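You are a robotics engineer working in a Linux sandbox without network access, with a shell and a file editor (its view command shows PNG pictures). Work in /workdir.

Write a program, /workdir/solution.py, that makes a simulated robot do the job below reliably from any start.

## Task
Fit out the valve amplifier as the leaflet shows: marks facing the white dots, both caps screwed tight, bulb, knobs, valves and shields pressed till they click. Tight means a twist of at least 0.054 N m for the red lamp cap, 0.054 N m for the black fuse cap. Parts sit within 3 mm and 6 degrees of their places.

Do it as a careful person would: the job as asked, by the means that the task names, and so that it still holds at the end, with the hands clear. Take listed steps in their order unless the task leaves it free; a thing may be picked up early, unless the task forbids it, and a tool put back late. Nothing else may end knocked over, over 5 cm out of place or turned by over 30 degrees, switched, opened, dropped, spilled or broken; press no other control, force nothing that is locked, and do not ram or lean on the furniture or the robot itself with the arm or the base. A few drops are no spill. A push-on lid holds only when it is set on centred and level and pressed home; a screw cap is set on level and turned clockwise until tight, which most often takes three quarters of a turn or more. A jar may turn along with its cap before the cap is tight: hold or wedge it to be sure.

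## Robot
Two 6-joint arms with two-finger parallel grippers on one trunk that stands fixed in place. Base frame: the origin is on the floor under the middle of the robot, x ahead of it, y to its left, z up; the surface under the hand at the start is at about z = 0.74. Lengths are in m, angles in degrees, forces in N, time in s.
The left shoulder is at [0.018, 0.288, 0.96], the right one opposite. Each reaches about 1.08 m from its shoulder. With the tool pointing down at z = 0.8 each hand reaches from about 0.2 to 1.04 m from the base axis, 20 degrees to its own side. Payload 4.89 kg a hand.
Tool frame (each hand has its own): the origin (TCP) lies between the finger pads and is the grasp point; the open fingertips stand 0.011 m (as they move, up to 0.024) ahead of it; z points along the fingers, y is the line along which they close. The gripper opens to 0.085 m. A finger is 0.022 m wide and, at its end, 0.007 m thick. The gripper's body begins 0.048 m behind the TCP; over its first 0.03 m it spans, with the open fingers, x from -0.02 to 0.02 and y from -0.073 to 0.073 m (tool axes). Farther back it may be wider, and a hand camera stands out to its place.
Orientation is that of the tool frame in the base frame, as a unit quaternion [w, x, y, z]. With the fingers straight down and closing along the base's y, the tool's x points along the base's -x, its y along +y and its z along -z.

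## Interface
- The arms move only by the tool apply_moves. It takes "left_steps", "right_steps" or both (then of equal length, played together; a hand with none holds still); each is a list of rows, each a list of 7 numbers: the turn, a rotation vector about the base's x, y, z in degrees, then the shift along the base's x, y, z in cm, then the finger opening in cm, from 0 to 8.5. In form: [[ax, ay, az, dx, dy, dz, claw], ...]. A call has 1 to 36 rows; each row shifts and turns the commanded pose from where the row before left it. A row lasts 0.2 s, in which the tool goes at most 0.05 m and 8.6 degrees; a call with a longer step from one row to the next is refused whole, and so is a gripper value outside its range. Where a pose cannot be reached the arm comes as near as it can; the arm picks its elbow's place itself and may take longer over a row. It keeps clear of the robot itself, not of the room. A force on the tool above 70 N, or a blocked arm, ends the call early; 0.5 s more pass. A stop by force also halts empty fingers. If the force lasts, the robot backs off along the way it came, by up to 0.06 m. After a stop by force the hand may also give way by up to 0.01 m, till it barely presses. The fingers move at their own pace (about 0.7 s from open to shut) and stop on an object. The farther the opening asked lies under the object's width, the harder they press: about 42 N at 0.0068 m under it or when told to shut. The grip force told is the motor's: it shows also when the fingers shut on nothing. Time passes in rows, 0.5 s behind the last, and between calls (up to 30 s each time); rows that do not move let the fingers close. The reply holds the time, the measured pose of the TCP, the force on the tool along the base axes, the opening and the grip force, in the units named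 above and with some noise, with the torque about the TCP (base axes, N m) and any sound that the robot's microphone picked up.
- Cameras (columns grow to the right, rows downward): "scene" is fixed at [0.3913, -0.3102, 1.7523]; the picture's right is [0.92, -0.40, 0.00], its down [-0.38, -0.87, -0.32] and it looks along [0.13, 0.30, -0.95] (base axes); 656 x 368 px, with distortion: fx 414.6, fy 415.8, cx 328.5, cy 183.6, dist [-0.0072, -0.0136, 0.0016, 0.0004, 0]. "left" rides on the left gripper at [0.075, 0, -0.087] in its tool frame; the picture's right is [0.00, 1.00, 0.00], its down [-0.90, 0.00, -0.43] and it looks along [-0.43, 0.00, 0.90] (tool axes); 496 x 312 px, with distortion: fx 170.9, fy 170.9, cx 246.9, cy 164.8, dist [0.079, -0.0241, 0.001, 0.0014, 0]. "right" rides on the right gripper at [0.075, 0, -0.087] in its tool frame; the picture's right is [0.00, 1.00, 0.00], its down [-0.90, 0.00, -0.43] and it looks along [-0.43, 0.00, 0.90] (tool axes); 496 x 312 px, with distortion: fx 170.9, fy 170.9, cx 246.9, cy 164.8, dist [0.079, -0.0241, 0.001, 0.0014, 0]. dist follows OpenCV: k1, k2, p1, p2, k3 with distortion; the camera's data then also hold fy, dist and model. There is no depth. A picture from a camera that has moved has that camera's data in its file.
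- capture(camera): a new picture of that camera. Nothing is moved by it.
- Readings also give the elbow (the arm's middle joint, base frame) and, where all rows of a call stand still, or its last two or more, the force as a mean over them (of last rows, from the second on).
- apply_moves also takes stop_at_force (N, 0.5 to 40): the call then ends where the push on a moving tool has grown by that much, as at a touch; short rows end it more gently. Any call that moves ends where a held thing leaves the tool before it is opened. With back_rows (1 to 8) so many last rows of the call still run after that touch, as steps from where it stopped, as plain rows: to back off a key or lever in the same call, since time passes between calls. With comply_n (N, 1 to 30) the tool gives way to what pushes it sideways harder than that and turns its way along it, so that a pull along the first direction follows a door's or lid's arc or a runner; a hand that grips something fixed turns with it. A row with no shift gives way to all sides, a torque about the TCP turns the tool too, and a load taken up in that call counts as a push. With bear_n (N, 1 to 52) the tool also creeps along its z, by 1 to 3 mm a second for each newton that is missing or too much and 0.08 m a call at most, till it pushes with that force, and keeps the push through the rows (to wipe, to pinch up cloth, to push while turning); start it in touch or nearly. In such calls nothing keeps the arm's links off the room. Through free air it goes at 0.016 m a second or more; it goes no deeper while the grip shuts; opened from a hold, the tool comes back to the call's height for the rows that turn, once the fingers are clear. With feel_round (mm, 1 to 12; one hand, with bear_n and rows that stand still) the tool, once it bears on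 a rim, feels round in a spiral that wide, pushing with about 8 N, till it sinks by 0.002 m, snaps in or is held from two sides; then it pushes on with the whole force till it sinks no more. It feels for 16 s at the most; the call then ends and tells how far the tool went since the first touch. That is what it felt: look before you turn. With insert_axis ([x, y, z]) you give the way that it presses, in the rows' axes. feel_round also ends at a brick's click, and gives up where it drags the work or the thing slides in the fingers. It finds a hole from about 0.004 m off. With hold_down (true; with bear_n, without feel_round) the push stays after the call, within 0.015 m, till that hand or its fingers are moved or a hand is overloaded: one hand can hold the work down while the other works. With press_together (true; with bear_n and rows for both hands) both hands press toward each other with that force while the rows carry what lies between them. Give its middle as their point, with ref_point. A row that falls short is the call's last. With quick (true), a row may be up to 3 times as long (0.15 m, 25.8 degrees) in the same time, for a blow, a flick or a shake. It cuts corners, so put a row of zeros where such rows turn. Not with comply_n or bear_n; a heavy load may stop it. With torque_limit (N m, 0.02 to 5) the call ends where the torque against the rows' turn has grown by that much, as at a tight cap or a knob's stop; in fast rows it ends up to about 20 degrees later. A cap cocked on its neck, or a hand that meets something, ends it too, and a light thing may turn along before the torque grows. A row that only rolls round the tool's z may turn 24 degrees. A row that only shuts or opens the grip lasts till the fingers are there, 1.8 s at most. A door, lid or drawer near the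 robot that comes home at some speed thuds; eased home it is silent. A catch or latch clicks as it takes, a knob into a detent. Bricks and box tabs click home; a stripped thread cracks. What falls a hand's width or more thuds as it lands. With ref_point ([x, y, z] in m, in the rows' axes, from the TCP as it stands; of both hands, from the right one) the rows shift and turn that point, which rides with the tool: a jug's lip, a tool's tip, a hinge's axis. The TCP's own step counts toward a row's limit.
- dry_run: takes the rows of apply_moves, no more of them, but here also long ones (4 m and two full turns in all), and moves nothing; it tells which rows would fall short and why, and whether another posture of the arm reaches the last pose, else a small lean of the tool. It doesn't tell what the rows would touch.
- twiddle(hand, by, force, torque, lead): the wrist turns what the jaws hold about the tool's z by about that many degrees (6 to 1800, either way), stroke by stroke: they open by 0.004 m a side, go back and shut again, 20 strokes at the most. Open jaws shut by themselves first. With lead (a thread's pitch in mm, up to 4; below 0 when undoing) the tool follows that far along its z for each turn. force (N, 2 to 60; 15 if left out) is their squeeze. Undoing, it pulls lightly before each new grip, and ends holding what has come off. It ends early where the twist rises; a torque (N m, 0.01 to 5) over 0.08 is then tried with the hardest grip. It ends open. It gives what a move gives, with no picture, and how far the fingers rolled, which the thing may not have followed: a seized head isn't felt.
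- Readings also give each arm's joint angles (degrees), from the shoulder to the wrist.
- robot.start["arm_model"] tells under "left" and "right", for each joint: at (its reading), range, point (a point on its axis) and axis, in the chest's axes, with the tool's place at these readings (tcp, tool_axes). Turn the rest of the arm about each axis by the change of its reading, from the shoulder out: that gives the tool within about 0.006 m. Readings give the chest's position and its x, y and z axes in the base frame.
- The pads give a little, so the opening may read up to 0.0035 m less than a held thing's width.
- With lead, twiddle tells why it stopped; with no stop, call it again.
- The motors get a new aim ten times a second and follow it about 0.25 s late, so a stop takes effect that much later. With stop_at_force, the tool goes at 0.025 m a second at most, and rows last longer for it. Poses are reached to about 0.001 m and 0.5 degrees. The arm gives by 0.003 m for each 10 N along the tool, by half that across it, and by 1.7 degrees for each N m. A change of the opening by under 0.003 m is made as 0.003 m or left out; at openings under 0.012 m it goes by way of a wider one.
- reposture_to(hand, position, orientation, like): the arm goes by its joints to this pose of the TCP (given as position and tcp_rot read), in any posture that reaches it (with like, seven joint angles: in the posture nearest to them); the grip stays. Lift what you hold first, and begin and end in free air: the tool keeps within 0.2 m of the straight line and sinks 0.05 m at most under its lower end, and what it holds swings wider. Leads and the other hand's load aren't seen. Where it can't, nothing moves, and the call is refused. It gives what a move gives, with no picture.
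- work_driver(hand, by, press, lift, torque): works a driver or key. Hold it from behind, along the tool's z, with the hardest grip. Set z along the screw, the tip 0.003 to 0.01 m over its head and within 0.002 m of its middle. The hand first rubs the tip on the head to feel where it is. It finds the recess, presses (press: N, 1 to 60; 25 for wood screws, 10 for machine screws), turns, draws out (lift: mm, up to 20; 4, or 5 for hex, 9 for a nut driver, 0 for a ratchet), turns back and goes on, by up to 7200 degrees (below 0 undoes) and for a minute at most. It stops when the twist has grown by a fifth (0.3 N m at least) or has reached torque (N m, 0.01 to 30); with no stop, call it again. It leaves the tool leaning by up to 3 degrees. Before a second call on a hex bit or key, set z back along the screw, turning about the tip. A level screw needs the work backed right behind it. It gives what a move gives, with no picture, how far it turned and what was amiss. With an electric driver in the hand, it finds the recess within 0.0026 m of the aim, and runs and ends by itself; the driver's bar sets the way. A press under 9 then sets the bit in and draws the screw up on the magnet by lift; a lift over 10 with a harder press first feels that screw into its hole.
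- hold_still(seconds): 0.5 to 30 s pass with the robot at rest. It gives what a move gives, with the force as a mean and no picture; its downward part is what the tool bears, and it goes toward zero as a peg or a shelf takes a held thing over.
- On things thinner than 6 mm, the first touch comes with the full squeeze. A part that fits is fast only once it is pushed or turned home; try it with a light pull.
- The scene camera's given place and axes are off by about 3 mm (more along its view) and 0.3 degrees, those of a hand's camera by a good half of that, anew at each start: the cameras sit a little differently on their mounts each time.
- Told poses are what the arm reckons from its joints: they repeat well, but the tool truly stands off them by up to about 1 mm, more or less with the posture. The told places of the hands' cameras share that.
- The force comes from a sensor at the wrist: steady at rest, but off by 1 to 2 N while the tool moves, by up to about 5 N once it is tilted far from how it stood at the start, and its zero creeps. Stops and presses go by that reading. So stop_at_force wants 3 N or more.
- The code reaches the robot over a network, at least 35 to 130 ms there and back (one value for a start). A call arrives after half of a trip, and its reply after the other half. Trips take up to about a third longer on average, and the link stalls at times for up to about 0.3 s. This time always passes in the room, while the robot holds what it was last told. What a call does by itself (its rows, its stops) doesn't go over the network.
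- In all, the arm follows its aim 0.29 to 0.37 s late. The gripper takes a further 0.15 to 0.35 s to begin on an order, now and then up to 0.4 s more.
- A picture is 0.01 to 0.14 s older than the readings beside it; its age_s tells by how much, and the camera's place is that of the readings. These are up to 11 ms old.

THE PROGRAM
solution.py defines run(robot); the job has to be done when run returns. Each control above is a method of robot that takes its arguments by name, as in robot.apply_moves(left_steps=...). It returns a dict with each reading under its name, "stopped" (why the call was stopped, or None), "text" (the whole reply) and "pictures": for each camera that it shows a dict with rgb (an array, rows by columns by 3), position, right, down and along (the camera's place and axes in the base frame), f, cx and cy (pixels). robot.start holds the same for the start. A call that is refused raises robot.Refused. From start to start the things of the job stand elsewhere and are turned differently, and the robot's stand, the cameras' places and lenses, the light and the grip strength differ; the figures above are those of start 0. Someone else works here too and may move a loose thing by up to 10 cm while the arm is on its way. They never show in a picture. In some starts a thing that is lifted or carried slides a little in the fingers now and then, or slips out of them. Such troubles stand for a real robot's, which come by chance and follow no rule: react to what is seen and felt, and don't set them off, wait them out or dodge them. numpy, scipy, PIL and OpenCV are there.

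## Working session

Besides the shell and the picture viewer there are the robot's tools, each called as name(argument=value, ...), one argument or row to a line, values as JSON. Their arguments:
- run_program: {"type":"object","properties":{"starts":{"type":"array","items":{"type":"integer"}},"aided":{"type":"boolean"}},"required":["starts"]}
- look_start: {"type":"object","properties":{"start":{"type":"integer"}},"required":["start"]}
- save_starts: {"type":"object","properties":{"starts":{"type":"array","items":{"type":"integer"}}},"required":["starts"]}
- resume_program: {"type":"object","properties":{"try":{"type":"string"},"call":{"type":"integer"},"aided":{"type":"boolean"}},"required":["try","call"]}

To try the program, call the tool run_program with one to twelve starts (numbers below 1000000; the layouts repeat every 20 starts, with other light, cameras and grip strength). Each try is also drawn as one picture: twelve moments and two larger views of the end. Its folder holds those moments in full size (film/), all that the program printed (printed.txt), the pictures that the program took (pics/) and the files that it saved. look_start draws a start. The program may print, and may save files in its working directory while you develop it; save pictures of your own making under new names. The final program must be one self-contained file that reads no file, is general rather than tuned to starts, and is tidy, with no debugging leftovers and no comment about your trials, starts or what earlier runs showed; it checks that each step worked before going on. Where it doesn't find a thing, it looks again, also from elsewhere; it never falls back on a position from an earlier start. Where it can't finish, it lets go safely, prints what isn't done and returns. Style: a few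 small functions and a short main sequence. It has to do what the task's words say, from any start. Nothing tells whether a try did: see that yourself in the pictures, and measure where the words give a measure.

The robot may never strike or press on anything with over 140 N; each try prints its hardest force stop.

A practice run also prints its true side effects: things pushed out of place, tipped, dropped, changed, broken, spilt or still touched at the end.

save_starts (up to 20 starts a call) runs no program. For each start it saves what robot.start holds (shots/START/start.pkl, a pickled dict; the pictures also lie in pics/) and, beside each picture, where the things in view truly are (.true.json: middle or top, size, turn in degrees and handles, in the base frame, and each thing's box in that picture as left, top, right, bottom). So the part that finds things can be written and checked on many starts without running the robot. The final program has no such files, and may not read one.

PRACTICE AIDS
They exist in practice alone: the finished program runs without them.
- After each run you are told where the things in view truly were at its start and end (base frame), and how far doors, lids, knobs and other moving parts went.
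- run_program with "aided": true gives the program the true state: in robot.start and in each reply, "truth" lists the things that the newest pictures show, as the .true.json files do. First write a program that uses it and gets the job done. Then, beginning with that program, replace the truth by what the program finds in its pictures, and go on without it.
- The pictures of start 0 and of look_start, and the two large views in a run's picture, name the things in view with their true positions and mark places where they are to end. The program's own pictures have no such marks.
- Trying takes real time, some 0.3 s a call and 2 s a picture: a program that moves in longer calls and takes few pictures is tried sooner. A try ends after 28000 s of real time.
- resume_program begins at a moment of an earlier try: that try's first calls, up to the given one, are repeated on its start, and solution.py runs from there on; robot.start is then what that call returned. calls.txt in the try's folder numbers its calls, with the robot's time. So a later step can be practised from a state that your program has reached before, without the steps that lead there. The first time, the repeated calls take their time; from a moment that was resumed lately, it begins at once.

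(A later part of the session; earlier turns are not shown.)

```bash
cd /workdir && cat src/5_hands.py src/6_job.py
```

```text
# ---------------------------------------------------------------- picking up

class Grasp(NamedTuple):
    """A part as it rests, and the pose in which an arm takes it with fingers that close to a width."""
    arm: Arm
    part: Part
    pose: Pose
    width: float
    opening: float

    def in_tool(self, points):
        return (points - self.pose.at) @ self.pose.axes

    @property
    def foot(self):
        return self.in_tool(self.part.point(0))

    def moved(self, place, angle):
        """The same grasp of the part at rest in another place."""
        part, turn = self.part, angle - self.part.heading
        middle = at_height(place[:2], part.middle[2])
        at = middle + Rotation.from_euler("z", turn, degrees=True).apply(self.pose.at - part.middle)
        return self._replace(part=part._replace(middle=middle, heading=angle),
                             pose=self.pose._replace(at=at, yaw=self.pose.yaw + turn))


def fingers_at(tips, width, *angles):
    return Pose(tips, *angles).carrying([0, 0, fingertip(width)])


def across(part, length, spare, *angles):
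    """Fingers on both sides of a lying part with their lowest corner just over the mat, in a list; an empty one if
    they would not reach well below its middle."""
    kind, aim = part.kind, Pose(part.point(length), *angles)
    down, (along, aside) = aim._replace(tilt=0).axes[:, 2], np.abs(aim.axes[2, :2])
    depth = aim.at[2] - TABLE - 0.0006 - aside * (kind.radius + spare / 2 + 0.008)
    pose = fingers_at(aim.at + (0.011 * along - depth) / down[2] * down, kind.width, *angles)
    return [(pose, kind.width, 2 * kind.radius + spare)] * bool(depth > 0.0023)


def ways_to_fit(part, spare):
    """Poses, widths and openings of the grasps in which a part can be stood on its foot."""
    kind = part.kind
    if part.pitch == 90:
        tips = part.point(kind.hold if kind in KNOBS or kind is FUSE else kind.length - 0.024)
        for tilt, yaw in product((0, 8, 15, -15, 24), sorted(wrap(part.heading + 22.5 + np.arange(0, 360, 45)), key=abs)):
            yield fingers_at(tips + abs(tilt) / 10000 * UP, kind.width, yaw, tilt), kind.width, kind.width + 0.001 + spare
        return
    for shift, tilt in product([0, -0.004, 0.004] if kind.length > 0.05 else [0], (45, 52, 38)):
        yield from across(part, kind.hold + shift, spare, part.heading, tilt)


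def ways_to_shift(part, spare):
    """Poses, widths and openings of the grasps in which a part can be put down elsewhere, the plainest first."""
    kind = part.kind
    if part.pitch == 90:
        yield from [] if part.in_wood else ways_to_fit(part, spare)
        return
    shifts = [0, 0.12, -0.12, 0.24, -0.24] if kind.length > 0.05 else [0]
    ways = product((0, 7, 14, -14, 25, -25), (0, 4, -4, 9, -9, 15, -15, 22, -22), shifts, (0, 180))
    for tilt, lean, shift, turn in sorted(ways, key=lambda way: np.abs(way) @ [1, 2, 50, 0]):
        yield from across(part, kind.length * (0.5 + shift), spare, part.heading + turn, tilt, lean)
    for tilt, aside, turn in product((0, 7, 14), (0, 0.005, -0.005), (90, -90)) if kind.length < 0.06 else ():
        tips = at_height(part.middle[:2], TABLE + 0.001 + tilt / 5000) + aside * level(part.heading + 90)
        yield fingers_at(tips, kind.length, part.heading + turn, tilt), kind.length, kind.length + spare


def seat_pose(grasp, seat, obstacles):
    """The pose that has a grasped part at home in its seat, or None."""
    amp, part = grasp.arm.amp, grasp.part
    tilt = grasp.pose.tilt + part.pitch - 90
    turns = [grasp.pose.yaw - part.heading] if part.kind in KNOBS else [0, 15, -15, 30, -30, 50, -50]
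    poses = [Pose(amp.point(seat.u, seat.v, seat.home), amp.yaw + turn, tilt).carrying(grasp.foot) for turn in turns]
    return next(iter(obstacles.free(grasp.arm, poses, grasp.width + 0.008)), None)


def find_grasp(bench, part, care, seat=None):
    """A grasp with so much spare opening and margin; given a seat, one that reaches it too."""
    spare, margin = care
    around, at_seat = Obstacles(bench.heights(part), margin), seat and Obstacles(bench.heights(part, seat), 0.002)
    watcher = bench.watcher(part)
    for arm in sorted(bench.arms, key=lambda arm: (arm is not watcher, np.linalg.norm(arm.base - part.middle))):
        for way in (ways_to_fit if seat else ways_to_shift)(part, spare):
            grasp = Grasp(arm, part, *way)
            if around.free(arm, [grasp.pose], grasp.opening) and (not seat or seat_pose(grasp, seat, at_seat)):
                return grasp
    return None


def pick_up(bench, grasp):
    arm, part, pose = grasp[:3]
    arm.opening = grasp.opening
    bench.travel(arm, pose.raised(0.045))
    arm.settle(pose.raised(0.045))
    if not arm.move(pose.raised(0.004), step=0.005, stop_at_force=6):
        arm.move(pose)
        arm.settle(pose)
        arm.grip(grasp.width - 0.007)
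        shift = (arm.pose.at - pose.at) @ pose.axes * [1, 0, 1] @ pose.axes.T
        arm.held = grasp._replace(pose=pose._replace(at=pose.at + shift, tilt=arm.pose.tilt))
    if not arm.holds:
        arm.held = None
        arm.grip(grasp.opening)
        arm.move(pose.raised(0.045), step=0.01)
        bench.missed.append(part)
        inspect(bench, part, arm, 0.11)
        raise Trouble(f"the fingers did not find the {part.kind.name}")
    bench.remove(part)
    arm.move(arm.pose.raised(0.03), step=0.01)
    check_hold(arm)


def check_hold(arm):
    if not arm.holds:
        raise Trouble(f"the {arm.held.part.kind.name} has left the fingers")


def let_go(arm, rise=0.04):
    arm.grip(arm.width + 0.008)
    arm.held = None
    arm.move(arm.pose.raised(rise), step=0.015)


def lay_aside(bench, arm):
    """Puts the part in the hand down in the open, turned so that it can be taken up for its seat."""
    held, heights = arm.held, bench.heights()
    seat = next(seat for seat in SEATS if seat.kind is held.part.kind and seat not in bench.loaded)
    clearance = CELL * cv2.distanceTransform(bench.table * (heights < TABLE + 0.001), cv2.DIST_L2, 3)
    merit = clearance.clip(0, 0.06) - 0.05 * np.linalg.norm(PLACES - bench.amp.point(-0.15, 0)[:2], axis=-1)
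    around = Obstacles(heights, 0.006)
    for _ in range(25):
        place = PLACES[peak(merit)]
        merit[np.linalg.norm(PLACES - place, axis=-1) < 0.025] = -1
        for angle in (180, 135, -135, 90, -90, 45, -45):
            laid = held.moved(place, angle)
            if (clearance[cell(laid.part.point(np.linspace(0, laid.part.kind.length, 9)))].min() > laid.part.kind.radius + 0.012
                    and around.free(arm, [laid.pose], held.opening) and find_grasp(bench, laid.part, ROOMY, seat)):
                bench.travel(arm, laid.pose.raised(0.04))
                if not arm.move(laid.pose.raised(0.008), step=0.005, stop_at_force=6):
                    arm.lower(0.016, 3)
                let_go(arm)
                bench.laid = laid.part
                return inspect(bench, laid.part, arm)
    raise Trouble("there is no room on the mat")


def roll_free(bench, part):
    """Rolls a lying part a little way out from what it lies against, under the shut fingertips."""
    heights, kind = bench.heights(part), part.kind
    obstacles = Obstacles(heights, 0.003)
    top = part.point(0.35 * kind.length if kind is POWER else kind.length / 2) + kind.radius * UP
    gaps = CELL * cv2.distanceTransform(bench.table * (heights < TABLE + 0.001), cv2.DIST_L2, 3)
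    body = part.point(np.linspace(0, kind.length, 12))
    shifts = np.outer([0.004, -0.004, 0.008, -0.008], level(part.heading + 90))
    arms = sorted(bench.arms, key=lambda arm: np.linalg.norm(arm.base - top))
    for shift, arm, turn in product(sorted(shifts, key=lambda shift: -gaps[cell(body + shift)].sum()), arms, (0, 180)):
        start, end = (fingers_at(top + share * shift, 0, heading(shift) + turn) for share in (-0.5, 1.5))
        if part.pitch < 90 and len(obstacles.free(arm, [start, end], 0)) == 2:
            arm.opening = 0
            bench.travel(arm, start.raised(0.008))
            arm.lower(0.014, 3)
            arm.rows([[0, 0, 0, *(shift / 5)]] * 10 + [np.zeros(6)] * 3, bear_n=3)
            arm.move(arm.pose.raised(0.02), step=0.002)
            return inspect(bench, part._replace(middle=part.middle + shift), arm, 0.11)
    raise Trouble(f"the {kind.name} is out of reach")


ROOMY, CLOSE, TIGHT = (0.014, 0.004), (0.008, 0.002), (0.005, 0)


def choose_grasp(bench, parts, seat):
    """The best grasp of any of some parts, and whether it leads straight to the seat."""
    for care, direct in ((ROOMY, True), (CLOSE, True), (ROOMY, False), (CLOSE, False), (TIGHT, True), (TIGHT, False)):
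        for part in parts:
            grasp = not (direct and bench.misses(part) and not part.in_wood) and find_grasp(bench, part, care, direct and seat)
            if grasp:
                return grasp, direct
    for other in bench.parts:
        if other.kind is not seat.kind and any(other.overlaps(part, 1.5) for part in parts):
            grasp = find_grasp(bench, other, CLOSE)
            if grasp:
                return grasp, False
    return None, False


def fetch(bench, seat, surveys):
    """Brings a part for a seat into a hand, shifting it or its neighbours first where it must. Returns that arm."""
    for _ in range(16):
        parts = [part for part in bench.parts if part.kind is seat.kind]
        parts.sort(key=lambda part: (not bench.watcher(part), -part.fit))
        if not parts:
            if not surveys:
                break
            survey(bench, surveys.pop())
            continue
        grasp, direct = choose_grasp(bench, parts, seat)
        part = grasp.part if grasp else parts[0]
        if not bench.watcher(part) or grasp and grasp.arm is not bench.watcher(part):
            inspect(bench, part, grasp and grasp.arm)
        elif not grasp:
            roll_free(bench, part)
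        else:
            pick_up(bench, grasp)
            if direct:
                return grasp.arm
            lay_aside(bench, grasp.arm)
    raise Trouble(f"no {seat.kind.name} could be picked up")


# ---------------------------------------------------------------- fitting

def foot_height(arm):
    return (arm.pose.at + arm.axes @ arm.held.foot)[2]


def feel_length(arm, seat, above):
    """Touches a socket's rim with the valve in the hand, to learn how far that reaches out of the fingers."""
    arm.move(above._replace(at=above.at + 0.004 * above.axes[:, 1]))
    touched = arm.lower(0.012)
    error, part = foot_height(arm) - seat.clear, arm.held.part
    arm.move(arm.pose.raised(0.004))
    if not touched or abs(error) > 0.005:
        raise Trouble(f"the {seat.kind.name} has slid in the fingers")
    arm.held = arm.held._replace(part=part._replace(middle=part.middle - error * part.axis))
    return above.raised(error)


def set_in(bench, arm, seat):
    """Lowers the part in the hand into its seat, feeling round for the hole if need be."""
    home, part, name = seat_pose(arm.held, seat, Obstacles(bench.heights(seat=seat), 0)), arm.held.part, seat.kind.name
    if not home:
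        raise Trouble(f"the {name} cannot reach its seat")
    above = home.raised(seat.clear - seat.home + 0.005)
    bench.travel(arm, above.raised(0.02))
    check_hold(arm)
    if arm.move(above, step=0.005, stop_at_force=6):
        raise Trouble(f"the {name} has slid in the fingers")
    if seat.kind in (SMALL, POWER, RECTIFIER):
        above = feel_length(arm, seat, above)
        arm.move(above)
    arm.settle(above)
    arm.clicked = False
    arm.lower(foot_height(arm) - seat.home + 0.002)
    if seat.kind in (SHIELD, FUSE_CAP) and foot_height(arm) > seat.clear - 0.007:
        arm.held = arm.held._replace(part=part._replace(heading=part.heading + 180))
        raise Trouble(f"the {name} is the wrong way round")
    arm.bear(seat.push)
    for spiral in (3, 5):
        if foot_height(arm) > seat.inside and not arm.clicked:
            arm.bear(seat.push, feel_round=spiral)
    check_hold(arm)
    lowest = seat.home - (0.0005 if seat.finish is screw_tight else 0.005)
    if not arm.clicked and not lowest < foot_height(arm) < seat.inside:
        raise Trouble(f"the {name} does not go in")
    bench.loaded.append(seat)


def go_over(bench, arm, seat, tips, opening, turns=(0, 45, -45, 90, -90)):
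    """Brings a hand upright over a seat with its fingertips at a height. Returns the arm that could."""
    if arm.held:
        let_go(arm)
    obstacles = Obstacles(bench.heights(seat=seat), 0.002)
    for arm in sorted(bench.arms, key=lambda other: other is not arm):
        poses = [fingers_at(arm.amp.point(seat.u, seat.v, tips), opening, arm.amp.yaw + turn) for turn in turns]
        for pose in obstacles.free(arm, poses, opening):
            arm.opening, arm.clicked = opening, False
            bench.travel(arm, pose.raised(0.03))
            arm.settle(pose.raised(0.03))
            if arm.move(pose, step=0.005, stop_at_force=6):
                raise Trouble(f"the fingers met something over the {seat.kind.name}")
            arm.settle(pose)
            return arm
    raise Trouble(f"the seat of the {seat.kind.name} is out of reach")


def take_hold(bench, arm, seat):
    """Shuts the fingers on the part that should stand in a seat."""
    arm.grip(seat.kind.width - 0.007)
    if arm.width < seat.kind.width - 0.004:
        bench.loaded.remove(seat)
        raise Trouble(f"the {seat.kind.name} is not in its seat")


def touch_top(bench, arm, seat):
    """Puts shut fingertips on the part in a seat. Returns the arm."""
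    top = seat.home + seat.kind.length
    arm = go_over(bench, arm, seat, top + seat.inside - seat.home + 0.005, 0)
    if not arm.lower(arm.tips - top + 0.006):
        bench.loaded.remove(seat)
        raise Trouble(f"the {seat.kind.name} is not in its seat")
    return arm


def check_height(arm, seat):
    proud = arm.tips - seat.home - seat.kind.length
    arm.move(arm.pose.raised(0.02))
    if proud > 0.0015:
        raise Trouble(f"the {seat.kind.name} stands {1000 * proud:.0f} mm too high")


def check_seated(bench, arm, seat):
    check_height(touch_top(bench, arm, seat), seat)


def press_till_click(arm):
    for force in (15, 22, 30, 38):
        if not arm.clicked:
            arm.bear(force)


def press_on_top(bench, arm, seat):
    if not arm.clicked:
        arm = touch_top(bench, arm, seat)
        press_till_click(arm)
        check_height(arm, seat)
        if not arm.clicked:
            raise Trouble(f"the {seat.kind.name} did not click")


def press_in_hand(bench, arm, seat):
    """Presses home the part in the hand. One that does not click is kept hold of, to be taken out again."""
    if arm.held:
        press_till_click(arm)
        if not arm.clicked:
            bench.loaded.remove(seat)
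            raise Trouble(f"the {seat.kind.name} did not click")
        let_go(arm)


def press_and_point(bench, arm, seat):
    """Presses a knob home, looks at its mark and turns that to the dot if need be."""
    kind = seat.kind
    press_in_hand(bench, arm, seat)
    for _ in range(3):
        view = bench.look_down(arm.amp.point(seat.u, seat.v), arm)
        knob = Part(kind, view.arm.amp.point(seat.u, seat.v, seat.home + kind.length / 2), 0, 90)
        error = wrap(find_mark(view, knob) - arm.amp.yaw)
        if abs(error) < 3.5:
            return
        flats = sorted(wrap(error + 22.5 + np.arange(0, 360, 45)), key=lambda turn: abs(turn - error / 2))
        arm = go_over(bench, arm, seat, seat.home + kind.hold + 0.002, kind.width + 0.009, flats)
        take_hold(bench, arm, seat)
        arm.turn_to(arm.pose.yaw - error)
        let_go(arm)
    raise Trouble(f"the {kind.name} does not point at its dot")


def twist(arm, torque):
    """Screws on the cap between the fingers. Tells whether it goes no farther under a torque."""
    for _ in range(4):
        reply = arm.call("twiddle", hand=arm.side, by=1300, force=15, torque=torque, lead=1)
        arm.opening = arm.width
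        if "rose to the torque" in reply["text"] and reply["fingers rolled"] < 6:
            return True
    return False


def screw_tight(bench, arm, seat):
    """Screws a cap down gently, feels that it is down, and only then tightens it."""
    for torque in (0.07, 0.1):
        arm = go_over(bench, arm, seat, seat.home + seat.kind.length - 0.012, seat.kind.width + 0.012)
        tight = twist(arm, torque)
        arm.move(arm.pose.raised(0.03), step=0.01)
        check_seated(bench, arm, seat)
    if not tight:
        raise Trouble(f"the {seat.kind.name} does not come tight")


def find_stripe(view, seat):
    """The heading of the white stripe on the base of the valve in a socket, if the camera sees it."""
    foot = view.arm.amp.point(seat.u, seat.v)
    angles = heading(view.at - foot) + np.arange(-80, 81.0)
    points = foot + 0.016 * level(angles) + np.linspace(0.025, 0.042, 12)[:, None, None] * UP
    white = np.median(view.sample(points, np.log(view.rgb.min(-1) + 12))[0], 0)
    ridge = white[16:-16] - np.maximum(white[:-32], white[32:])
    if ridge.max() < 0.35 or not 15 < ridge.argmax() < len(ridge) - 16:
        return None
    return np.average(angles[16:-16], weights=(ridge - 0.5 * ridge.max()).clip(0))


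def seek_stripe(bench, arm, seat):
    """Takes the camera round a valve till it sees the stripe. One that it does not see is taken to be at the back."""
    for side in arm.amp.yaw + np.array([0, 60, 120, -60, -120, 180]):
        eye = arm.amp.point(seat.u, seat.v, DECK + 0.23) - 0.115 * level(side)
        view = bench.look_from(eye, side + np.array([0, 30, -30]), [arm])
        stripe = view and find_stripe(view, seat)
        if stripe is not None:
            return stripe
    return arm.amp.yaw


def key_and_press(bench, arm, seat):
    """Turns a valve that stands loosely in its socket till its stripe faces the dot, and presses it home."""
    kind = seat.kind
    if arm.held:
        let_go(arm)
    if not amplifier_stays(bench):
        get_ready(bench)
    stripe = seek_stripe(bench, arm, seat)
    turns = stripe + 180 - arm.amp.yaw + np.array([0, 12, -12, 25, -25, 50, -50])
    arm = go_over(bench, arm, seat, seat.home + kind.length - 0.019, kind.width + 0.009, turns)
    take_hold(bench, arm, seat)
    for _ in range(4):
        arm.turn_to(arm.pose.yaw + arm.amp.yaw + 180 - stripe)
        stripe = find_stripe(arm.look(), seat)
        error = 180 if stripe is None else abs(wrap(arm.amp.yaw + 180 - stripe))
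        if not 1.5 < error < 180:
            break
    if error > 2.5 or abs(wrap(arm.pose.yaw - arm.amp.yaw)) > 30:
        raise Trouble(f"the stripe of the {kind.name} does not face its dot yet")
    press_till_click(arm)
    let_go(arm)
    if not arm.clicked:
        raise Trouble(f"the {kind.name} did not click")


# ---------------------------------------------------------------- the job

class Seat(NamedTuple):
    """A part's place. Its foot is free above clear, has entered below inside and ends at home."""
    kind: Kind
    u: float
    v: float
    clear: float
    inside: float
    home: float
    push: float
    finish: Callable


def seats(kind, u, vs, heights, push, finish):
    return [Seat(kind, u, v, *(DECK + height / 1000 for height in heights), push, finish) for v in vs]


SEATS = [
    *seats(FUSE, -0.056, [-0.128], (18.2, 12, 0), 5, check_seated),
    *seats(BULB, -0.056, [-0.085], (10.7, 7, 0), 6, press_on_top),
    *seats(FUSE_CAP, -0.056, [-0.128], (32, 20, 13), 5, screw_tight),
    *seats(LAMP_CAP, -0.056, [-0.085], (27, 9.7, 4.5), 5, screw_tight),
    *seats(CREAM_KNOB, -0.056, [0.126, -0.042], (15, 9, 2.7), 10, press_and_point),
    *seats(BLACK_KNOB, -0.056, [0.084, 0.042, 0], (15, 9, 2.7), 10, press_and_point),
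    *seats(SMALL, 0, [0.124, 0.078, 0.032], (7, 5, 0.7), 17, press_in_hand),
    *seats(SHIELD, 0, [0.124, 0.078, 0.032], (54, 4.5, 0), 6, press_in_hand),
    *seats(RECTIFIER, 0, [-0.124], (12.2, 10, 0), 13, key_and_press),
    *seats(POWER, 0, [-0.071, -0.02], (12.2, 10, 0), 13, key_and_press),
]


def recover(bench, seat):
    """Gets the hands empty and clear after a step that went wrong, and looks for what fell."""
    for arm in bench.arms:
        loose = arm.held and seat not in bench.loaded
        if loose and arm.holds:
            arm.move(arm.pose.raised(0.03), step=0.01)
            lay_aside(bench, arm)
        elif loose:
            part = arm.held.part._replace(middle=arm.pose.at, pitch=arm.held.part.kind.pitch)
            let_go(arm)
            inspect(bench, part, arm, 0.11)
        elif arm.held or arm.width > arm.opening + 0.002:
            let_go(arm)


def attempt(bench, step, *arguments):
    """Tells whether a step went through, and says why if not."""
    try:
        step(bench, *arguments)
        return True
    except (Trouble, bench.arms[0].robot.Refused) as trouble:
        print(f"Trouble: {trouble}")
        return False


def fit(bench, seat, surveys):
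    recover(bench, seat)
    if not amplifier_stays(bench):
        get_ready(bench)
    if seat not in bench.loaded:
        bench.worker = fetch(bench, seat, surveys)
        set_in(bench, bench.worker, seat)
    seat.finish(bench, bench.worker, seat)


def see_to(bench, seat):
    """Fits one part, with several attempts. Tells whether it worked."""
    surveys = [0.1, 0.0]
    done = any(attempt(bench, fit, seat, surveys) for _ in range(8))
    attempt(bench, recover, seat)
    return done


def stand_clear(bench):
    for arm in bench.arms:
        bench.travel(arm, arm.home)


def run(robot):
    bench, undone = Bench(robot), []
    ready = any(attempt(bench, get_ready) for _ in range(3))
    for seat in SEATS:
        covers_undone = any((other.u, other.v) == (seat.u, seat.v) for other in undone)
        if not ready or covers_undone or not see_to(bench, seat):
            undone.append(seat)
    attempt(bench, stand_clear)
    print("Not done: " + ", ".join(seat.kind.name for seat in undone) if undone else "The amplifier is fitted out.")
```

```bash
cd /workdir && cat dev.py && cat wrap.py mk.sh && for s in 20 34 39 21; do echo == $s; grep -v '^  #' runs/021_start$s/log.txt | grep -E 'TWIST|TIPS|FAILED|SAYS' | cut -c1-220; done
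```

```text
import re,sys,pickle,numpy as np,time,traceback,os
np.set_printoptions(precision=4,suppress=True,linewidth=170,legacy='1.25')
LOG=None; STOP=2
def log(*a):
    print(*a,file=LOG or sys.stdout)
def extra(t): 
    t=' | '.join(l for l in t.split('\n') if not re.match(r'(time|left_|right_|chest|left joints|right joints)',l))
    t=re.sub(r'; the commanded pose [^|]*','',t)
    t=re.sub(r'stopped in row (\d+) \(\w+ hand\):',r'row\1',t)
    return t.replace('the force on the tool changed by as much as was asked','FSTOP').replace('it sank and bears again, or is held from two sides','SANK')
class Spy:
    def __init__(s,r):
        global LOG
        LOG=open('log.txt','w',buffering=1)
        s.r=r; s.start=r.start; s.Refused=r.Refused; s.truth=r.start.get('truth'); s.n=0; s.t=0
    def __getattr__(s,name):
        def f(**k):
            x=getattr(s.r,name)(**k); s.n+=1; s.t=x.get('time',s.t)
            if 'truth' in x: s.truth=x['truth']
            if name=='capture': log(f'  #{s.n} pic',k['camera'],*([list(x),x['text']] if s.n<5 else [])); return x
            if name=='twiddle': log('TWIST',k['torque'],extra(x['text'])[:70],[q for q in x if q[:4] not in('left','righ')] if 'rolled' not in ''.join(x) else '')
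            if name=='dry_run': log('  dry',x['text']); return x
            h=k.get('hand') or ('left' if 'left_steps' in k else 'right')
            o={a:b for a,b in k.items() if not a.endswith('steps') and a not in('hand','insert_axis')}
            log(f'  #{s.n}',h[0].upper(),len(k.get(h+'_steps',[])),o or '','t',x['time'],x[h+'_position'],'F',x[h+'_wrist_force'],'w',x[h+'_gripper_width'],x[h+'_grip_force'],extra(x['text']))
            return x
        return f
NAMES={'fuse':'mains fuse','rectifier':'rectifier valve','power valve':'power valve','small valve':'small valve','shield':'valve shield','lamp cap':'red lamp cap','fuse cap':'black fuse cap','bulb':'pilot bulb','black knob':'black amplifier knob','cream knob':'cream amplifier knob'}
def instrument(S,robot):
    """logs what the program's steps do"""
    spy=Spy(robot); mm=lambda a:(np.asarray(a)*1e3).round(1); st=dict(views=[],n=0)
    def P(p): return f'{p.kind.name} {p.middle[:2].round(3)} h{p.heading:.0f} fit{p.fit:.2f}'+(' wood' if p.in_wood else '')
    def tr(kind,at):
        ts=[t for t in spy.truth or [] if t['name']==NAMES[kind.name] and np.hypot(*(t['centre']-at)[:2])<.02]
        return min(ts,key=lambda t:np.hypot(*(t['centre']-at)[:2])) if ts else None
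    def hook(owner,name,pre=None,post=None):
        f=getattr(owner,name,None)
        if not f: return
        def g(*a,**k):
            if pre: pre(*a,**k)
            r=f(*a,**k)
            if post: post(r,*a,**k)
            return r
        setattr(owner,name,g)
    def keep(tag,v,**k):
        st['n']+=1; pickle.dump(dict(view=(v.picture,tuple(v.pose),v.opening,v.at,v.axes),truth=spy.truth,call=spy.n,**k),open(f'{tag}_{st["n"]:03d}.pkl','wb'))
    def look(v,arm): st['last']=v
    hook(S.Arm,'look',post=look)
    hook(S,'calibrate',post=lambda r,b,a:(st.update(b=b),log('CAL',a.side,np.array(a.amp),mm(a.mount[:3]),np.degrees(a.mount[3:]).round(2))))
    hook(S,'survey',post=lambda r,b,*a:log('SURVEY',len(b.parts),'weak:',[P(p) for p in b.parts if p.fit<.72]))
    def insp(r,b,part,arm=None,reach=0):
        ps=[p for p in b.parts if b.watcher(p)]; o=''
        for p in ps:
            t=tr(p.kind,p.middle); o+=P(p)+(f' err{mm(p.middle-t["centre"])[:2]} yaw{t["yaw"]}' if t else '')
            if t and p.kind in S.KNOBS: o+=f' markerr {S.wrap(p.heading-t["yaw"]-90):.0f}'
        keep('insp',st['last'],amp=tuple(b.amp),parts=[(p.kind.name,*p[1:]) for p in ps],asked=(part.kind.name,*part[1:]),loaded=[S.SEATS.index(x) for x in b.loaded])
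        log('INSPECT',f'{st["n"]}',P(part),'->',o)
    hook(S,'inspect',post=insp)
    hook(S,'pick_up',pre=lambda b,g:log('PICK',g.arm.side,P(g.part),f'yaw{g.pose.yaw:.0f} tilt{g.pose.tilt:.0f} open{mm(g.opening)}'),post=lambda r,b,g:log('HELD',g.part.kind.name,mm(g.arm.width),mm(g.arm.held.foot)))
    def stays(r,b):
        v=st['last']; a=b.worker.amp; log('STAYS',r,np.array([np.linalg.norm(v.project(a.point(*S.DOTS[n]))-p) for n,p in S.find_dots(v,a,.006)]).round(1))
    hook(S,'amplifier_stays',post=stays)
    hook(S,'lay_aside',pre=lambda b,a:log('LAY',a.held.part.kind.name))
    hook(S,'roll_free',pre=lambda b,p:log('ROLL',P(p)))
    def true(s,a):
        amp=st['b'].amp; o=np.array([round((amp.x+.004)/.05)*.05-.004+s.u,round((amp.y-.01)/.05)*.05+.01+s.v,0]); t=tr(s.kind,o)
        return f'T({(t["centre"][0]-o[0])*1e3:.0f},{(t["centre"][1]-o[1])*1e3:.0f},{(t["centre"][2]-s.kind.length/2-s.home)*1e3:.0f},{t["tilt"]})' if t else ''
    def mark(r,v,k):
        if k.middle[2]>.78:
            t=tr(k.kind,k.middle); keep('mark',v,knob=(k.kind.name,*k[1:])); log('MARK',st['n'],round(r,1),t and t['yaw']+90)
    hook(S,'find_mark',post=mark)
    def foot(a,tag):
        s=st.get('seat'); 
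        if s and st.get('setting') and a.held:
            f=a.pose.at+a.axes@a.held.foot; st['setting'].append(f'{tag}{mm(f-a.amp.point(s.u,s.v,s.home))}'+('*' if a.clicked else '')+true(s,a))
        elif s and a.held and tag[:4]=='bear': log('PRESS',s.kind.name,tag,mm(a.pose.at+a.axes@a.held.foot-a.amp.point(s.u,s.v,s.home)),'*'*a.clicked,true(s,a))
        elif s and not a.held: log('TIPS',s.kind.name,tag,mm(a.tips-s.home-s.kind.length),'*'*a.clicked)
    hook(S.Arm,'lower',post=lambda r,a,*x,**k:foot(a,'touch' if r else 'free'))
    hook(S.Arm,'bear',post=lambda r,a,f,**k:foot(a,('feel' if k else 'bear')+str(f)))
    si=S.set_in
    def set_in(b,a,s,*x):
        st['setting']=[f'{s.kind.name} {a.side[0]} in{mm(s.inside-s.home)}']
        try: return si(b,a,s,*x)
        finally: log('SET',*st.pop('setting'))
    S.set_in=set_in
    hook(S,'find_stripe',post=lambda r,a,s:(keep('stripe',a,seat=S.SEATS.index(s),found=r,amp=tuple(a.arm.amp)),log('STRIPE',st['n'],f'hand{a.pose.yaw:.0f}',r and round(S.wrap(r),1),[(S.wrap(t['yaw']-90),t['tilt']) for t in spy.truth or [] if 'valve' in t['name'] and np.hypot(*(t['centre']-a.arm.amp.point(s.u,s.v))[:2])<.01])))
    hook(S,'see_to',pre=lambda b,s:(st.update(seat=s),log('FIT',S.SEATS.index(s),s.kind.name,'call',spy.n,'t',spy.t)),post=lambda r,b,s:log('DONE' if r else 'FAILED',s.kind.name))
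    def say(*a):
        log('SAYS',*a,'call',spy.n)
        if 'way round' not in a[0]: print(*a)
    S.print=say
    ft=S.see_to
    def fit(b,s):
        if st.get('bad',0)>=STOP: return False
        r=ft(b,s); st['bad']=st.get('bad',0)+(not r); return r
    S.see_to=fit
    return spy
import sys; sys.path.insert(0,'/workdir')
import dev, sol
def run(robot):
    sol.run(dev.instrument(sol,robot))
#!/bin/bash
cat /workdir/src/[0-9]*.py > /workdir/sol.py
== 20
TIPS fuse touch -1.6 
TIPS bulb touch -0.1 
TIPS bulb bear15 -1.7 *
SAYS Trouble: the fuse cap is the wrong way round call 163
TWIST 0.07 fingers rolled: 1030.0 | strokes: 7 
TWIST 0.07 fingers rolled: 27.0 | strokes: 2 | stopped: the twist at the wrist ro 
TWIST 0.07 fingers rolled: 0.0 | strokes: 2 | stopped: the twist at the wrist ros 
TIPS fuse cap touch -1.1 
TWIST 0.1 fingers rolled: 0.0 | strokes: 2 | stopped: the twist at the wrist ros 
TIPS fuse cap touch -1.1 
TWIST 0.07 fingers rolled: 1030.0 | strokes: 7 
TWIST 0.07 fingers rolled: 27.0 | strokes: 2 | stopped: the twist at the wrist ro 
TWIST 0.07 fingers rolled: 0.0 | strokes: 2 | stopped: the twist at the wrist ros 
TIPS lamp cap touch -0.9 
TWIST 0.1 fingers rolled: 0.0 | strokes: 2 | stopped: the twist at the wrist ros 
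TIPS lamp cap touch -0.4 
SAYS Trouble: the shield is the wrong way round call 546
TIPS rectifier bear15 -20.4 
TIPS rectifier bear22 -25.3 *
TIPS power valve bear15 -20.4 
TIPS power valve bear22 -23.0 
TIPS power valve bear30 -26.1 *
TIPS power valve bear15 -20.7 
TIPS power valve bear22 -22.0 
TIPS power valve bear30 -27.3 *
SAYS The amplifier is fitted out. call 807
== 34
TIPS fuse touch -0.7 
TIPS bulb touch 0.7 
TIPS bulb bear15 -0.1 
TIPS bulb bear22 -0.9 *
SAYS Trouble: the fuse cap is the wrong way round call 145
TWIST 0.07 fingers rolled: 1030.0 | strokes: 7 
TWIST 0.07 fingers rolled: 28.0 | strokes: 2 | stopped: the twist at the wrist ro 
TWIST 0.07 fingers rolled: 0.0 | strokes: 2 | stopped: the twist at the wrist ros 
TIPS fuse cap touch -0.2 
TWIST 0.1 fingers rolled: 1.0 | strokes: 2 | stopped: the twist at the wrist ros 
TIPS fuse cap touch -0.3 
TWIST 0.07 fingers rolled: 1025.0 | strokes: 8 | stopped: the twist at the wrist  
TWIST 0.07 fingers rolled: 1.0 | strokes: 2 | stopped: the twist at the wrist ros 
TIPS lamp cap touch 0.3 
TWIST 0.1 fingers rolled: 0.0 | strokes: 2 | stopped: the twist at the wrist ros 
TIPS lamp cap touch 0.3 
SAYS Trouble: the shield is the wrong way round call 525
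SAYS Trouble: the shield does not go in call 578
SAYS Trouble: the shield is the wrong way round call 647
TIPS rectifier bear15 -20.3 
TIPS rectifier bear22 -25.4 *
TIPS power valve bear15 -19.4 
TIPS power valve bear22 -24.3 *
TIPS power valve bear15 -20.2 
TIPS power valve bear22 -24.6 *
SAYS The amplifier is fitted out. call 856
== 39
TIPS fuse touch -0.9 
TIPS bulb touch 0.7 
TIPS bulb bear15 -1.0 *
TWIST 0.07 fingers rolled: 1040.0 | strokes: 7 
TWIST 0.07 fingers rolled: 28.0 | strokes: 2 | stopped: the twist at the wrist ro 
TWIST 0.07 fingers rolled: 0.0 | strokes: 2 | stopped: the twist at the wrist ros 
TIPS fuse cap touch -0.4 
TWIST 0.1 fingers rolled: 0.0 | strokes: 2 | stopped: the twist at the wrist ros 
TIPS fuse cap touch -0.5 
TWIST 0.07 fingers rolled: 1030.0 | strokes: 7 
TWIST 0.07 fingers rolled: 37.0 | strokes: 2 | stopped: the twist at the wrist ro 
TWIST 0.07 fingers rolled: 0.0 | strokes: 2 | stopped: the twist at the wrist ros 
TIPS lamp cap touch -0.1 
TWIST 0.1 fingers rolled: 0.0 | strokes: 2 | stopped: the twist at the wrist ros 
TIPS lamp cap touch 0.1 
SAYS Trouble: the shield is the wrong way round call 529
SAYS Trouble: the shield is the wrong way round call 597
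TIPS rectifier bear15 -21.0 
TIPS rectifier bear22 -25.5 *
TIPS power valve bear15 -20.3 
TIPS power valve bear22 -24.7 *
TIPS power valve bear15 -20.1 
TIPS power valve bear22 -24.6 *
SAYS The amplifier is fitted out. call 786
== 21
TIPS fuse touch -1.0 
TIPS bulb touch 0.6 
TIPS bulb bear15 -1.0 *
SAYS Trouble: the fuse cap is the wrong way round call 148
TWIST 0.07 fingers rolled: 1040.0 | strokes: 7 
TWIST 0.07 fingers rolled: 20.0 | strokes: 2 | stopped: the twist at the wrist ro 
TWIST 0.07 fingers rolled: 1.0 | strokes: 2 | stopped: the twist at the wrist ros 
TIPS fuse cap touch -0.6 
TWIST 0.1 fingers rolled: 1.0 | strokes: 2 | stopped: the twist at the wrist ros 
TIPS fuse cap touch -0.5 
TWIST 0.07 fingers rolled: 1040.0 | strokes: 7 
TWIST 0.07 fingers rolled: 45.0 | strokes: 2 | stopped: the twist at the wrist ro 
TWIST 0.07 fingers rolled: 1.0 | strokes: 2 | stopped: the twist at the wrist ros 
TIPS lamp cap touch 0.2 
TWIST 0.1 fingers rolled: 1.0 | strokes: 2 | stopped: the twist at the wrist ros 
TIPS lamp cap touch 0.0 
SAYS Trouble: the shield is the wrong way round call 542
SAYS Trouble: the shield is the wrong way round call 616
SAYS Trouble: the shield is the wrong way round call 677
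TIPS rectifier bear15 -20.2 
TIPS rectifier bear22 -24.5 *
TIPS power valve bear15 -20.6 
TIPS power valve bear22 -24.9 *
TIPS power valve bear15 -20.4 
TIPS power valve bear22 -24.8 *
SAYS The amplifier is fitted out. call 882
```

```bash
cd /workdir && grep -v '^  #' runs/021_start27/log.txt | tail -50 | cut -c1-260
```

```text
SAYS Trouble: the arm does not get there call 699
STAYS True [0.3 0.3 0.3 0.2 0.1 1.1 0.2 0.2]
PICK right power valve [0.444 0.268] h177 fit0.83 yaw177 tilt45 open46.0
SAYS Trouble: the arm does not get there call 704
STAYS True [0.3 0.4 0.4 0.4 0.3 0.6 0.2 0.3]
PICK right power valve [0.444 0.268] h177 fit0.83 yaw177 tilt45 open46.0
SAYS Trouble: the arm does not get there call 709
STAYS True [0.3 0.4 0.3 0.3 0.3 0.7 0.2 0.2]
PICK right power valve [0.444 0.268] h177 fit0.83 yaw177 tilt45 open46.0
SAYS Trouble: the arm does not get there call 714
STAYS True [0.3 0.4 0.3 0.3 0.2 0.7 0.3 0.2]
PICK right power valve [0.444 0.268] h177 fit0.83 yaw177 tilt45 open46.0
SAYS Trouble: the arm does not get there call 719
STAYS True [0.6 0.5 0.4 0.2 0.3 0.4 0.3 0.3]
PICK right power valve [0.444 0.268] h177 fit0.83 yaw177 tilt45 open46.0
SAYS Trouble: the arm does not get there call 724
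STAYS True [0.3 0.2 0.1 0.1 0.2 0.5 0.3 0.3]
PICK right power valve [0.444 0.268] h177 fit0.83 yaw177 tilt45 open46.0
SAYS Trouble: the arm does not get there call 729
STAYS True [0.4 0.4 0.3 0.2 0.1 0.5 0.2 0.1]
PICK right power valve [0.444 0.268] h177 fit0.83 yaw177 tilt45 open46.0
SAYS Trouble: the arm does not get there call 734
FAILED power valve
FIT 17 power valve call 734 t 1908.6
STAYS True [0.3 0.4 0.3 0.3 0.2 1.3 0.1 0.2]
PICK right power valve [0.444 0.268] h177 fit0.83 yaw177 tilt45 open46.0
SAYS Trouble: the arm does not get there call 739
STAYS True [0.4 0.5 0.4 0.3 0.2 0.6 0.  0.1]
PICK right power valve [0.444 0.268] h177 fit0.83 yaw177 tilt45 open46.0
SAYS Trouble: the arm does not get there call 744
STAYS True [0.8 0.7 0.4 0.4 0.4 1.5 0.4 0.4]
PICK right power valve [0.444 0.268] h177 fit0.83 yaw177 tilt45 open46.0
SAYS Trouble: the arm does not get there call 749
STAYS True [0.5 0.4 0.3 0.3 0.1 0.4 0.1 0.1]
PICK right power valve [0.444 0.268] h177 fit0.83 yaw177 tilt45 open46.0
SAYS Trouble: the arm does not get there call 754
STAYS True [0.4 0.4 0.3 0.2 0.1 0.4 0.1 0.1]
PICK right power valve [0.444 0.268] h177 fit0.83 yaw177 tilt45 open46.0
SAYS Trouble: the arm does not get there call 759
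STAYS True [0.5 0.5 0.3 0.1 0.3 0.4 0.2 0.2]
PICK right power valve [0.444 0.268] h177 fit0.83 yaw177 tilt45 open46.0
SAYS Trouble: the arm does not get there call 764
STAYS True [0.4 0.4 0.2 0.2 0.1 0.3 0.1 0.1]
PICK right power valve [0.444 0.268] h177 fit0.83 yaw177 tilt45 open46.0
SAYS Trouble: the arm does not get there call 769
STAYS True [0.3 0.4 0.3 0.3 0.2 0.4 0.  0.1]
PICK right power valve [0.444 0.268] h177 fit0.83 yaw177 tilt45 open46.0
SAYS Trouble: the arm does not get there call 774
FAILED power valve
SAYS Not done: power valve, power valve call 776
```

```bash
cd /workdir && grep -n -A14 'FIT 16' runs/021_start27/log.txt | cut -c1-330 | head -60; grep -E '^  #(69[5-9]|70[0-4]) ' runs/021_start27/log.txt | cut -c1-500
```

```text
898:FIT 16 power valve call 692 t 1696.2
899-  #693 L 8  t 1698.6 [0.6409, 0.1097, 0.9286] F [-1.2, -0.5, -0.2] w 0.0415 0.1 
900-  #694 pic left
901-STAYS True [0.4 0.4 0.2 0.1 0.1 0.8 0.2 0.3]
902-  #695 L 25  t 1704.5 [0.2796, 0.8196, 1.0504] F [-0.1, -0.1, 0.1] w 0.0415 0.0 
903-  #696 R 31  t 1711.5 [0.4446, 0.1935, 0.8226] F [0.5, 0.6, 1.1] w 0.0372 0.1 
904-  #697 pic right
905-INSPECT 38 power valve [0.446 0.27 ] h177 fit0.85 -> power valve [0.444 0.268] h177 fit0.83 err[ 2.3 -1.1] yaw-100.0
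906-PICK right power valve [0.444 0.268] h177 fit0.83 yaw177 tilt45 open46.0
907-  #698 R 36  t 1720.6 [0.4795, -0.1506, 0.8908] F [-1.1, 3.1, -0.7] w 0.0465 0.0 
908-  #699 R 27  t 1726.3 [0.4173, 0.2557, 0.8329] F [-3.2, -2.1, 3.9] w 0.0465 0.0 right hand out of reach, approached as far as the arm can: row 25 (row 25: the arm would meet the other arm; short by 0.013 m and 0.0 degrees)
909-SAYS Trouble: the arm does not get there call 699
910-  #700 R 32  t 1733.5 [0.2804, -0.8198, 1.0515] F [1.0, 1.1, 0.6] w 0.0465 0.1 
911-  #701 L 25  t 1739.3 [0.6411, 0.1098, 0.9284] F [-1.6, 0.2, -0.2] w 0.0415 0.0 
912-  #702 pic left
  #695 L 25  t 1704.5 [0.2796, 0.8196, 1.0504] F [-0.1, -0.1, 0.1] w 0.0415 0.0 
  #696 R 31  t 1711.5 [0.4446, 0.1935, 0.8226] F [0.5, 0.6, 1.1] w 0.0372 0.1 
  #697 pic right
  #698 R 36  t 1720.6 [0.4795, -0.1506, 0.8908] F [-1.1, 3.1, -0.7] w 0.0465 0.0 
  #699 R 27  t 1726.3 [0.4173, 0.2557, 0.8329] F [-3.2, -2.1, 3.9] w 0.0465 0.0 right hand out of reach, approached as far as the arm can: row 25 (row 25: the arm would meet the other arm; short by 0.013 m and 0.0 degrees)
  #700 R 32  t 1733.5 [0.2804, -0.8198, 1.0515] F [1.0, 1.1, 0.6] w 0.0465 0.1 
  #701 L 25  t 1739.3 [0.6411, 0.1098, 0.9284] F [-1.6, 0.2, -0.2] w 0.0415 0.0 
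  #702 pic left
  #703 L 25  t 1745.2 [0.2795, 0.82, 1.0501] F [-0.6, -1.1, -0.4] w 0.0415 0.0 
  #704 R 33  t 1752.2 [0.4122, 0.2419, 0.8289] F [-3.2, -1.4, 2.6] w 0.0465 0.0 right hand out of reach, approached as far as the arm can: row 31 (row 31: the arm would meet the other arm; short by 0.03 m and 5.0 degrees)
```

```bash
cd /workdir && grep -v '^  #' runs/021_start30/log.txt | sed -n '/FIT 12/,$p' | cut -c1-260 | head -120
```

```text
FIT 12 shield call 548 t 1362.3
STAYS True [0.1 0.2 0.1 0.1 0.1 0.1 0.1]
INSPECT 26 shield [ 0.504 -0.237] h81 fit0.93 -> shield [ 0.504 -0.234] h81 fit0.89 err[-1.  2.] yaw-176.0
PICK right shield [ 0.504 -0.234] h81 fit0.89 yaw81 tilt45 open42.6
HELD shield 29.1 [28.9 -0.  43.4]
SET shield r in4.5 touch[-0.1  0.2 54.2]T(-0,0,52,180)
SAYS Trouble: the shield is the wrong way round call 563
LAY shield
SAYS Trouble: the arm was stopped on its way call 565
INSPECT 27 shield [ 0.52  -0.066] h261 fit0.89 -> 
STAYS True [0.2 0.2 0.4 0.2 0.2 0.8 0.3 0.3]
INSPECT 28 shield [ 0.497 -0.302] h357 fit0.88 -> shield [ 0.498 -0.298] h-3 fit0.90 err[2.1 1.1] yaw101.0
PICK right shield [ 0.498 -0.298] h-3 fit0.90 yaw-3 tilt45 open42.6
HELD shield 29.1 [28.  -0.  43.5]
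SET shield r in4.5 touch[-0.1  0.1 53.7]T(-0,0,52,180)
SAYS Trouble: the shield is the wrong way round call 584
LAY shield
INSPECT 29 shield [ 0.522 -0.046] h90 fit0.90 -> shield [ 0.525 -0.045] h89 fit0.91 err[-1.9 -1.6] yaw-1.0
STAYS True [0.2 0.3 0.4 0.2 0.1 0.8 0.2 0.2]
PICK right shield [ 0.525 -0.045] h89 fit0.91 yaw89 tilt45 open42.6
HELD shield 28.5 [28.4 -0.  43.6]
SET shield r in4.5 free[-0.1  0.2 -1.8]T(-0,0,1,2) bear6[-0.2  0.1 -2.3]T(-0,0,1,2)
PRESS shield bear15 [ 0.2  0.1 -2.6]  T(-0,0,0,2)
PRESS shield bear22 [ 0.8  0.2 -4.1] * T(-0,0,0,0)
DONE shield
FIT 13 shield call 611 t 1518.0
STAYS True [0.1 0.2 0.2 0.1 0.2 0.3 0.4 0.4]
INSPECT 30 shield [0.915 0.328] h27 fit0.69 -> shield [0.911 0.335] h91 fit0.69
ROLL shield [0.911 0.335] h91 fit0.69
SAYS Trouble: the shield is out of reach call 616
STAYS True [0.4 0.6 0.7 0.5 0.4 0.7 0.5 0.5]
ROLL shield [0.911 0.335] h91 fit0.69
SAYS Trouble: the shield is out of reach call 619
STAYS True [0.2 0.5 0.5 0.4 0.3 0.4 0.3 0.2]
ROLL shield [0.911 0.335] h91 fit0.69
SAYS Trouble: the shield is out of reach call 621
STAYS True [0.1 0.1 0.3 0.1 0.2 0.7 0.3 0.3]
ROLL shield [0.911 0.335] h91 fit0.69
SAYS Trouble: the shield is out of reach call 623
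STAYS True [0.1 0.3 0.3 0.1 0.2 0.3 0.3 0.2]
ROLL shield [0.911 0.335] h91 fit0.69
SAYS Trouble: the shield is out of reach call 625
STAYS True [0.1 0.1 0.3 0.1 0.2 0.6 0.2 0.2]
ROLL shield [0.911 0.335] h91 fit0.69
SAYS Trouble: the shield is out of reach call 627
STAYS True [0.2 0.2 0.3 0.1 0.3 0.6 0.4 0.4]
ROLL shield [0.911 0.335] h91 fit0.69
SAYS Trouble: the shield is out of reach call 629
STAYS True [0.5 0.5 0.7 0.5 0.4 1.2 0.5 0.4]
ROLL shield [0.911 0.335] h91 fit0.69
SAYS Trouble: the shield is out of reach call 631
FAILED shield
FIT 14 shield call 631 t 1589.8
STAYS True [0.1 0.2 0.3 0.1 0.1 0.5 0.2 0.4]
ROLL shield [0.911 0.335] h91 fit0.69
SAYS Trouble: the shield is out of reach call 633
STAYS True [0.1 0.4 0.4 0.3 0.1 0.8 0.1 0.2]
ROLL shield [0.911 0.335] h91 fit0.69
SAYS Trouble: the shield is out of reach call 635
STAYS True [0.3 0.1 0.2 0.  0.2 0.5 0.2 0.5]
ROLL shield [0.911 0.335] h91 fit0.69
SAYS Trouble: the shield is out of reach call 637
STAYS True [0.2 0.5 0.7 0.3 0.2 1.3 0.3 0.3]
ROLL shield [0.911 0.335] h91 fit0.69
SAYS Trouble: the shield is out of reach call 639
STAYS True [0.2 0.2 0.2 0.1 0.2 0.3 0.3 0.3]
ROLL shield [0.911 0.335] h91 fit0.69
SAYS Trouble: the shield is out of reach call 641
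STAYS True [0.2 0.3 0.5 0.4 0.3 0.8 0.3 0.3]
ROLL shield [0.911 0.335] h91 fit0.69
SAYS Trouble: the shield is out of reach call 643
STAYS True [0.1 0.2 0.4 0.1 0.2 0.6 0.3 0.4]
ROLL shield [0.911 0.335] h91 fit0.69
SAYS Trouble: the shield is out of reach call 645
STAYS True [0.2 0.3 0.4 0.3 0.1 0.8 0.2 0.1]
ROLL shield [0.911 0.335] h91 fit0.69
SAYS Trouble: the shield is out of reach call 647
FAILED shield
SAYS Not done: shield, shield, rectifier, power valve, power valve call 649
```

```bash
cd /workdir && grep -E '^  #(55[5-9]|56[0-9]|57[0-2]) ' runs/021_start30/log.txt | cut -c1-400; ls runs/021_start30 runs/021_start30/film; cat runs/021_start30/printed.txt | tail -30 | cut -c1-400
```

```text
  #555 R 1  t 1384.7 [0.5073, -0.2136, 0.8101] F [-0.1, 1.2, -1.7] w 0.0431 0.1 
  #556 R 1  t 1385.6 [0.5077, -0.2126, 0.8101] F [-0.3, 1.0, -1.8] w 0.0431 0.0 
  #557 R 9 {'stop_at_force': 6} t 1388.2 [0.5073, -0.2128, 0.7699] F [-0.1, 1.1, -1.5] w 0.0431 0.1 
  #558 R 1  t 1389.1 [0.5075, -0.2126, 0.7651] F [-0.2, 1.1, -2.0] w 0.0431 0.0 
  #559 R 2  t 1391.5 [0.5074, -0.2127, 0.765] F [-0.3, 0.7, -1.5] w 0.0291 31.2 
  #560 R 4  t 1393.1 [0.5074, -0.2128, 0.7952] F [-0.2, 1.3, -2.2] w 0.0291 31.9 
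  #561 R 24  t 1398.7 [0.6859, 0.0339, 0.9211] F [2.6, 0.9, 1.7] w 0.0291 31.0 
  #562 R 5 {'stop_at_force': 6} t 1400.5 [0.6853, 0.0342, 0.9006] F [2.5, 0.9, 2.4] w 0.0291 31.0 
  #563 R 36 {'stop_at_force': 4} t 1403.0 [0.6853, 0.0343, 0.8956] F [3.3, 1.6, 3.0] w 0.0291 31.2 row9 FSTOP
  #564 R 4  t 1404.6 [0.6857, 0.0339, 0.9255] F [2.4, 0.9, 1.8] w 0.0291 31.5 
  #565 R 23  t 1409.9 [0.5205, -0.0664, 0.8422] F [0.9, 0.3, 3.4] w 0.0211 0.0 heard: thud | row23 the held thing left the tool
  #566 R 2  t 1411.1 [0.5208, -0.0667, 0.8419] F [1.3, -0.1, 2.8] w 0.0291 0.1 heard: thud
  #567 R 3  t 1412.5 [0.5204, -0.0671, 0.8814] F [1.1, 0.1, 2.3] w 0.0291 0.1 heard: thud
  #568 R 18  t 1416.9 [0.596, -0.0663, 0.824] F [-0.1, 0.2, 0.0] w 0.0291 0.0 
  #569 pic right
  #570 R 9  t 1420.7 [0.7409, -0.0903, 0.9276] F [-0.3, 0.1, -0.3] w 0.0291 0.0 
  #571 pic right
  #572 R 12  t 1424.2 [0.5709, -0.3014, 0.8234] F [0.1, 0.4, 0.5] w 0.0291 0.1 
runs/021_start30:
calls.txt
film
film.png
insp_001.pkl
insp_002.pkl
insp_003.pkl
insp_004.pkl
insp_005.pkl
insp_006.pkl
insp_007.pkl
insp_008.pkl
insp_009.pkl
insp_010.pkl
insp_012.pkl
insp_014.pkl
insp_016.pkl
insp_018.pkl
insp_020.pkl
insp_021.pkl
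insp_022.pkl
insp_023.pkl
insp_024.pkl
insp_025.pkl
insp_026.pkl
insp_027.pkl
insp_028.pkl
insp_029.pkl
insp_030.pkl
log.txt
mark_011.pkl
mark_013.pkl
mark_015.pkl
mark_017.pkl
mark_019.pkl
pics
printed.txt
solution.py

runs/021_start30/film:
00_0s.png
01_38s.png
02_90s.png
03_160s.png
04_225s.png
05_324s.png
06_574s.png
07_820s.png
08_1017s.png
09_1193s.png
10_1469s.png
11_1647s.png
Trouble: the fingers did not find the lamp cap
Trouble: the arm was stopped on its way
Trouble: the shield is out of reach
Trouble: the shield is out of reach
Trouble: the shield is out of reach
Trouble: the shield is out of reach
Trouble: the shield is out of reach
Trouble: the shield is out of reach
Trouble: the shield is out of reach
Trouble: the shield is out of reach
Trouble: the shield is out of reach
Trouble: the shield is out of reach
Trouble: the shield is out of reach
Trouble: the shield is out of reach
Trouble: the shield is out of reach
Trouble: the shield is out of reach
Trouble: the shield is out of reach
Trouble: the shield is out of reach
Not done: shield, shield, rectifier, power valve, power valve
```

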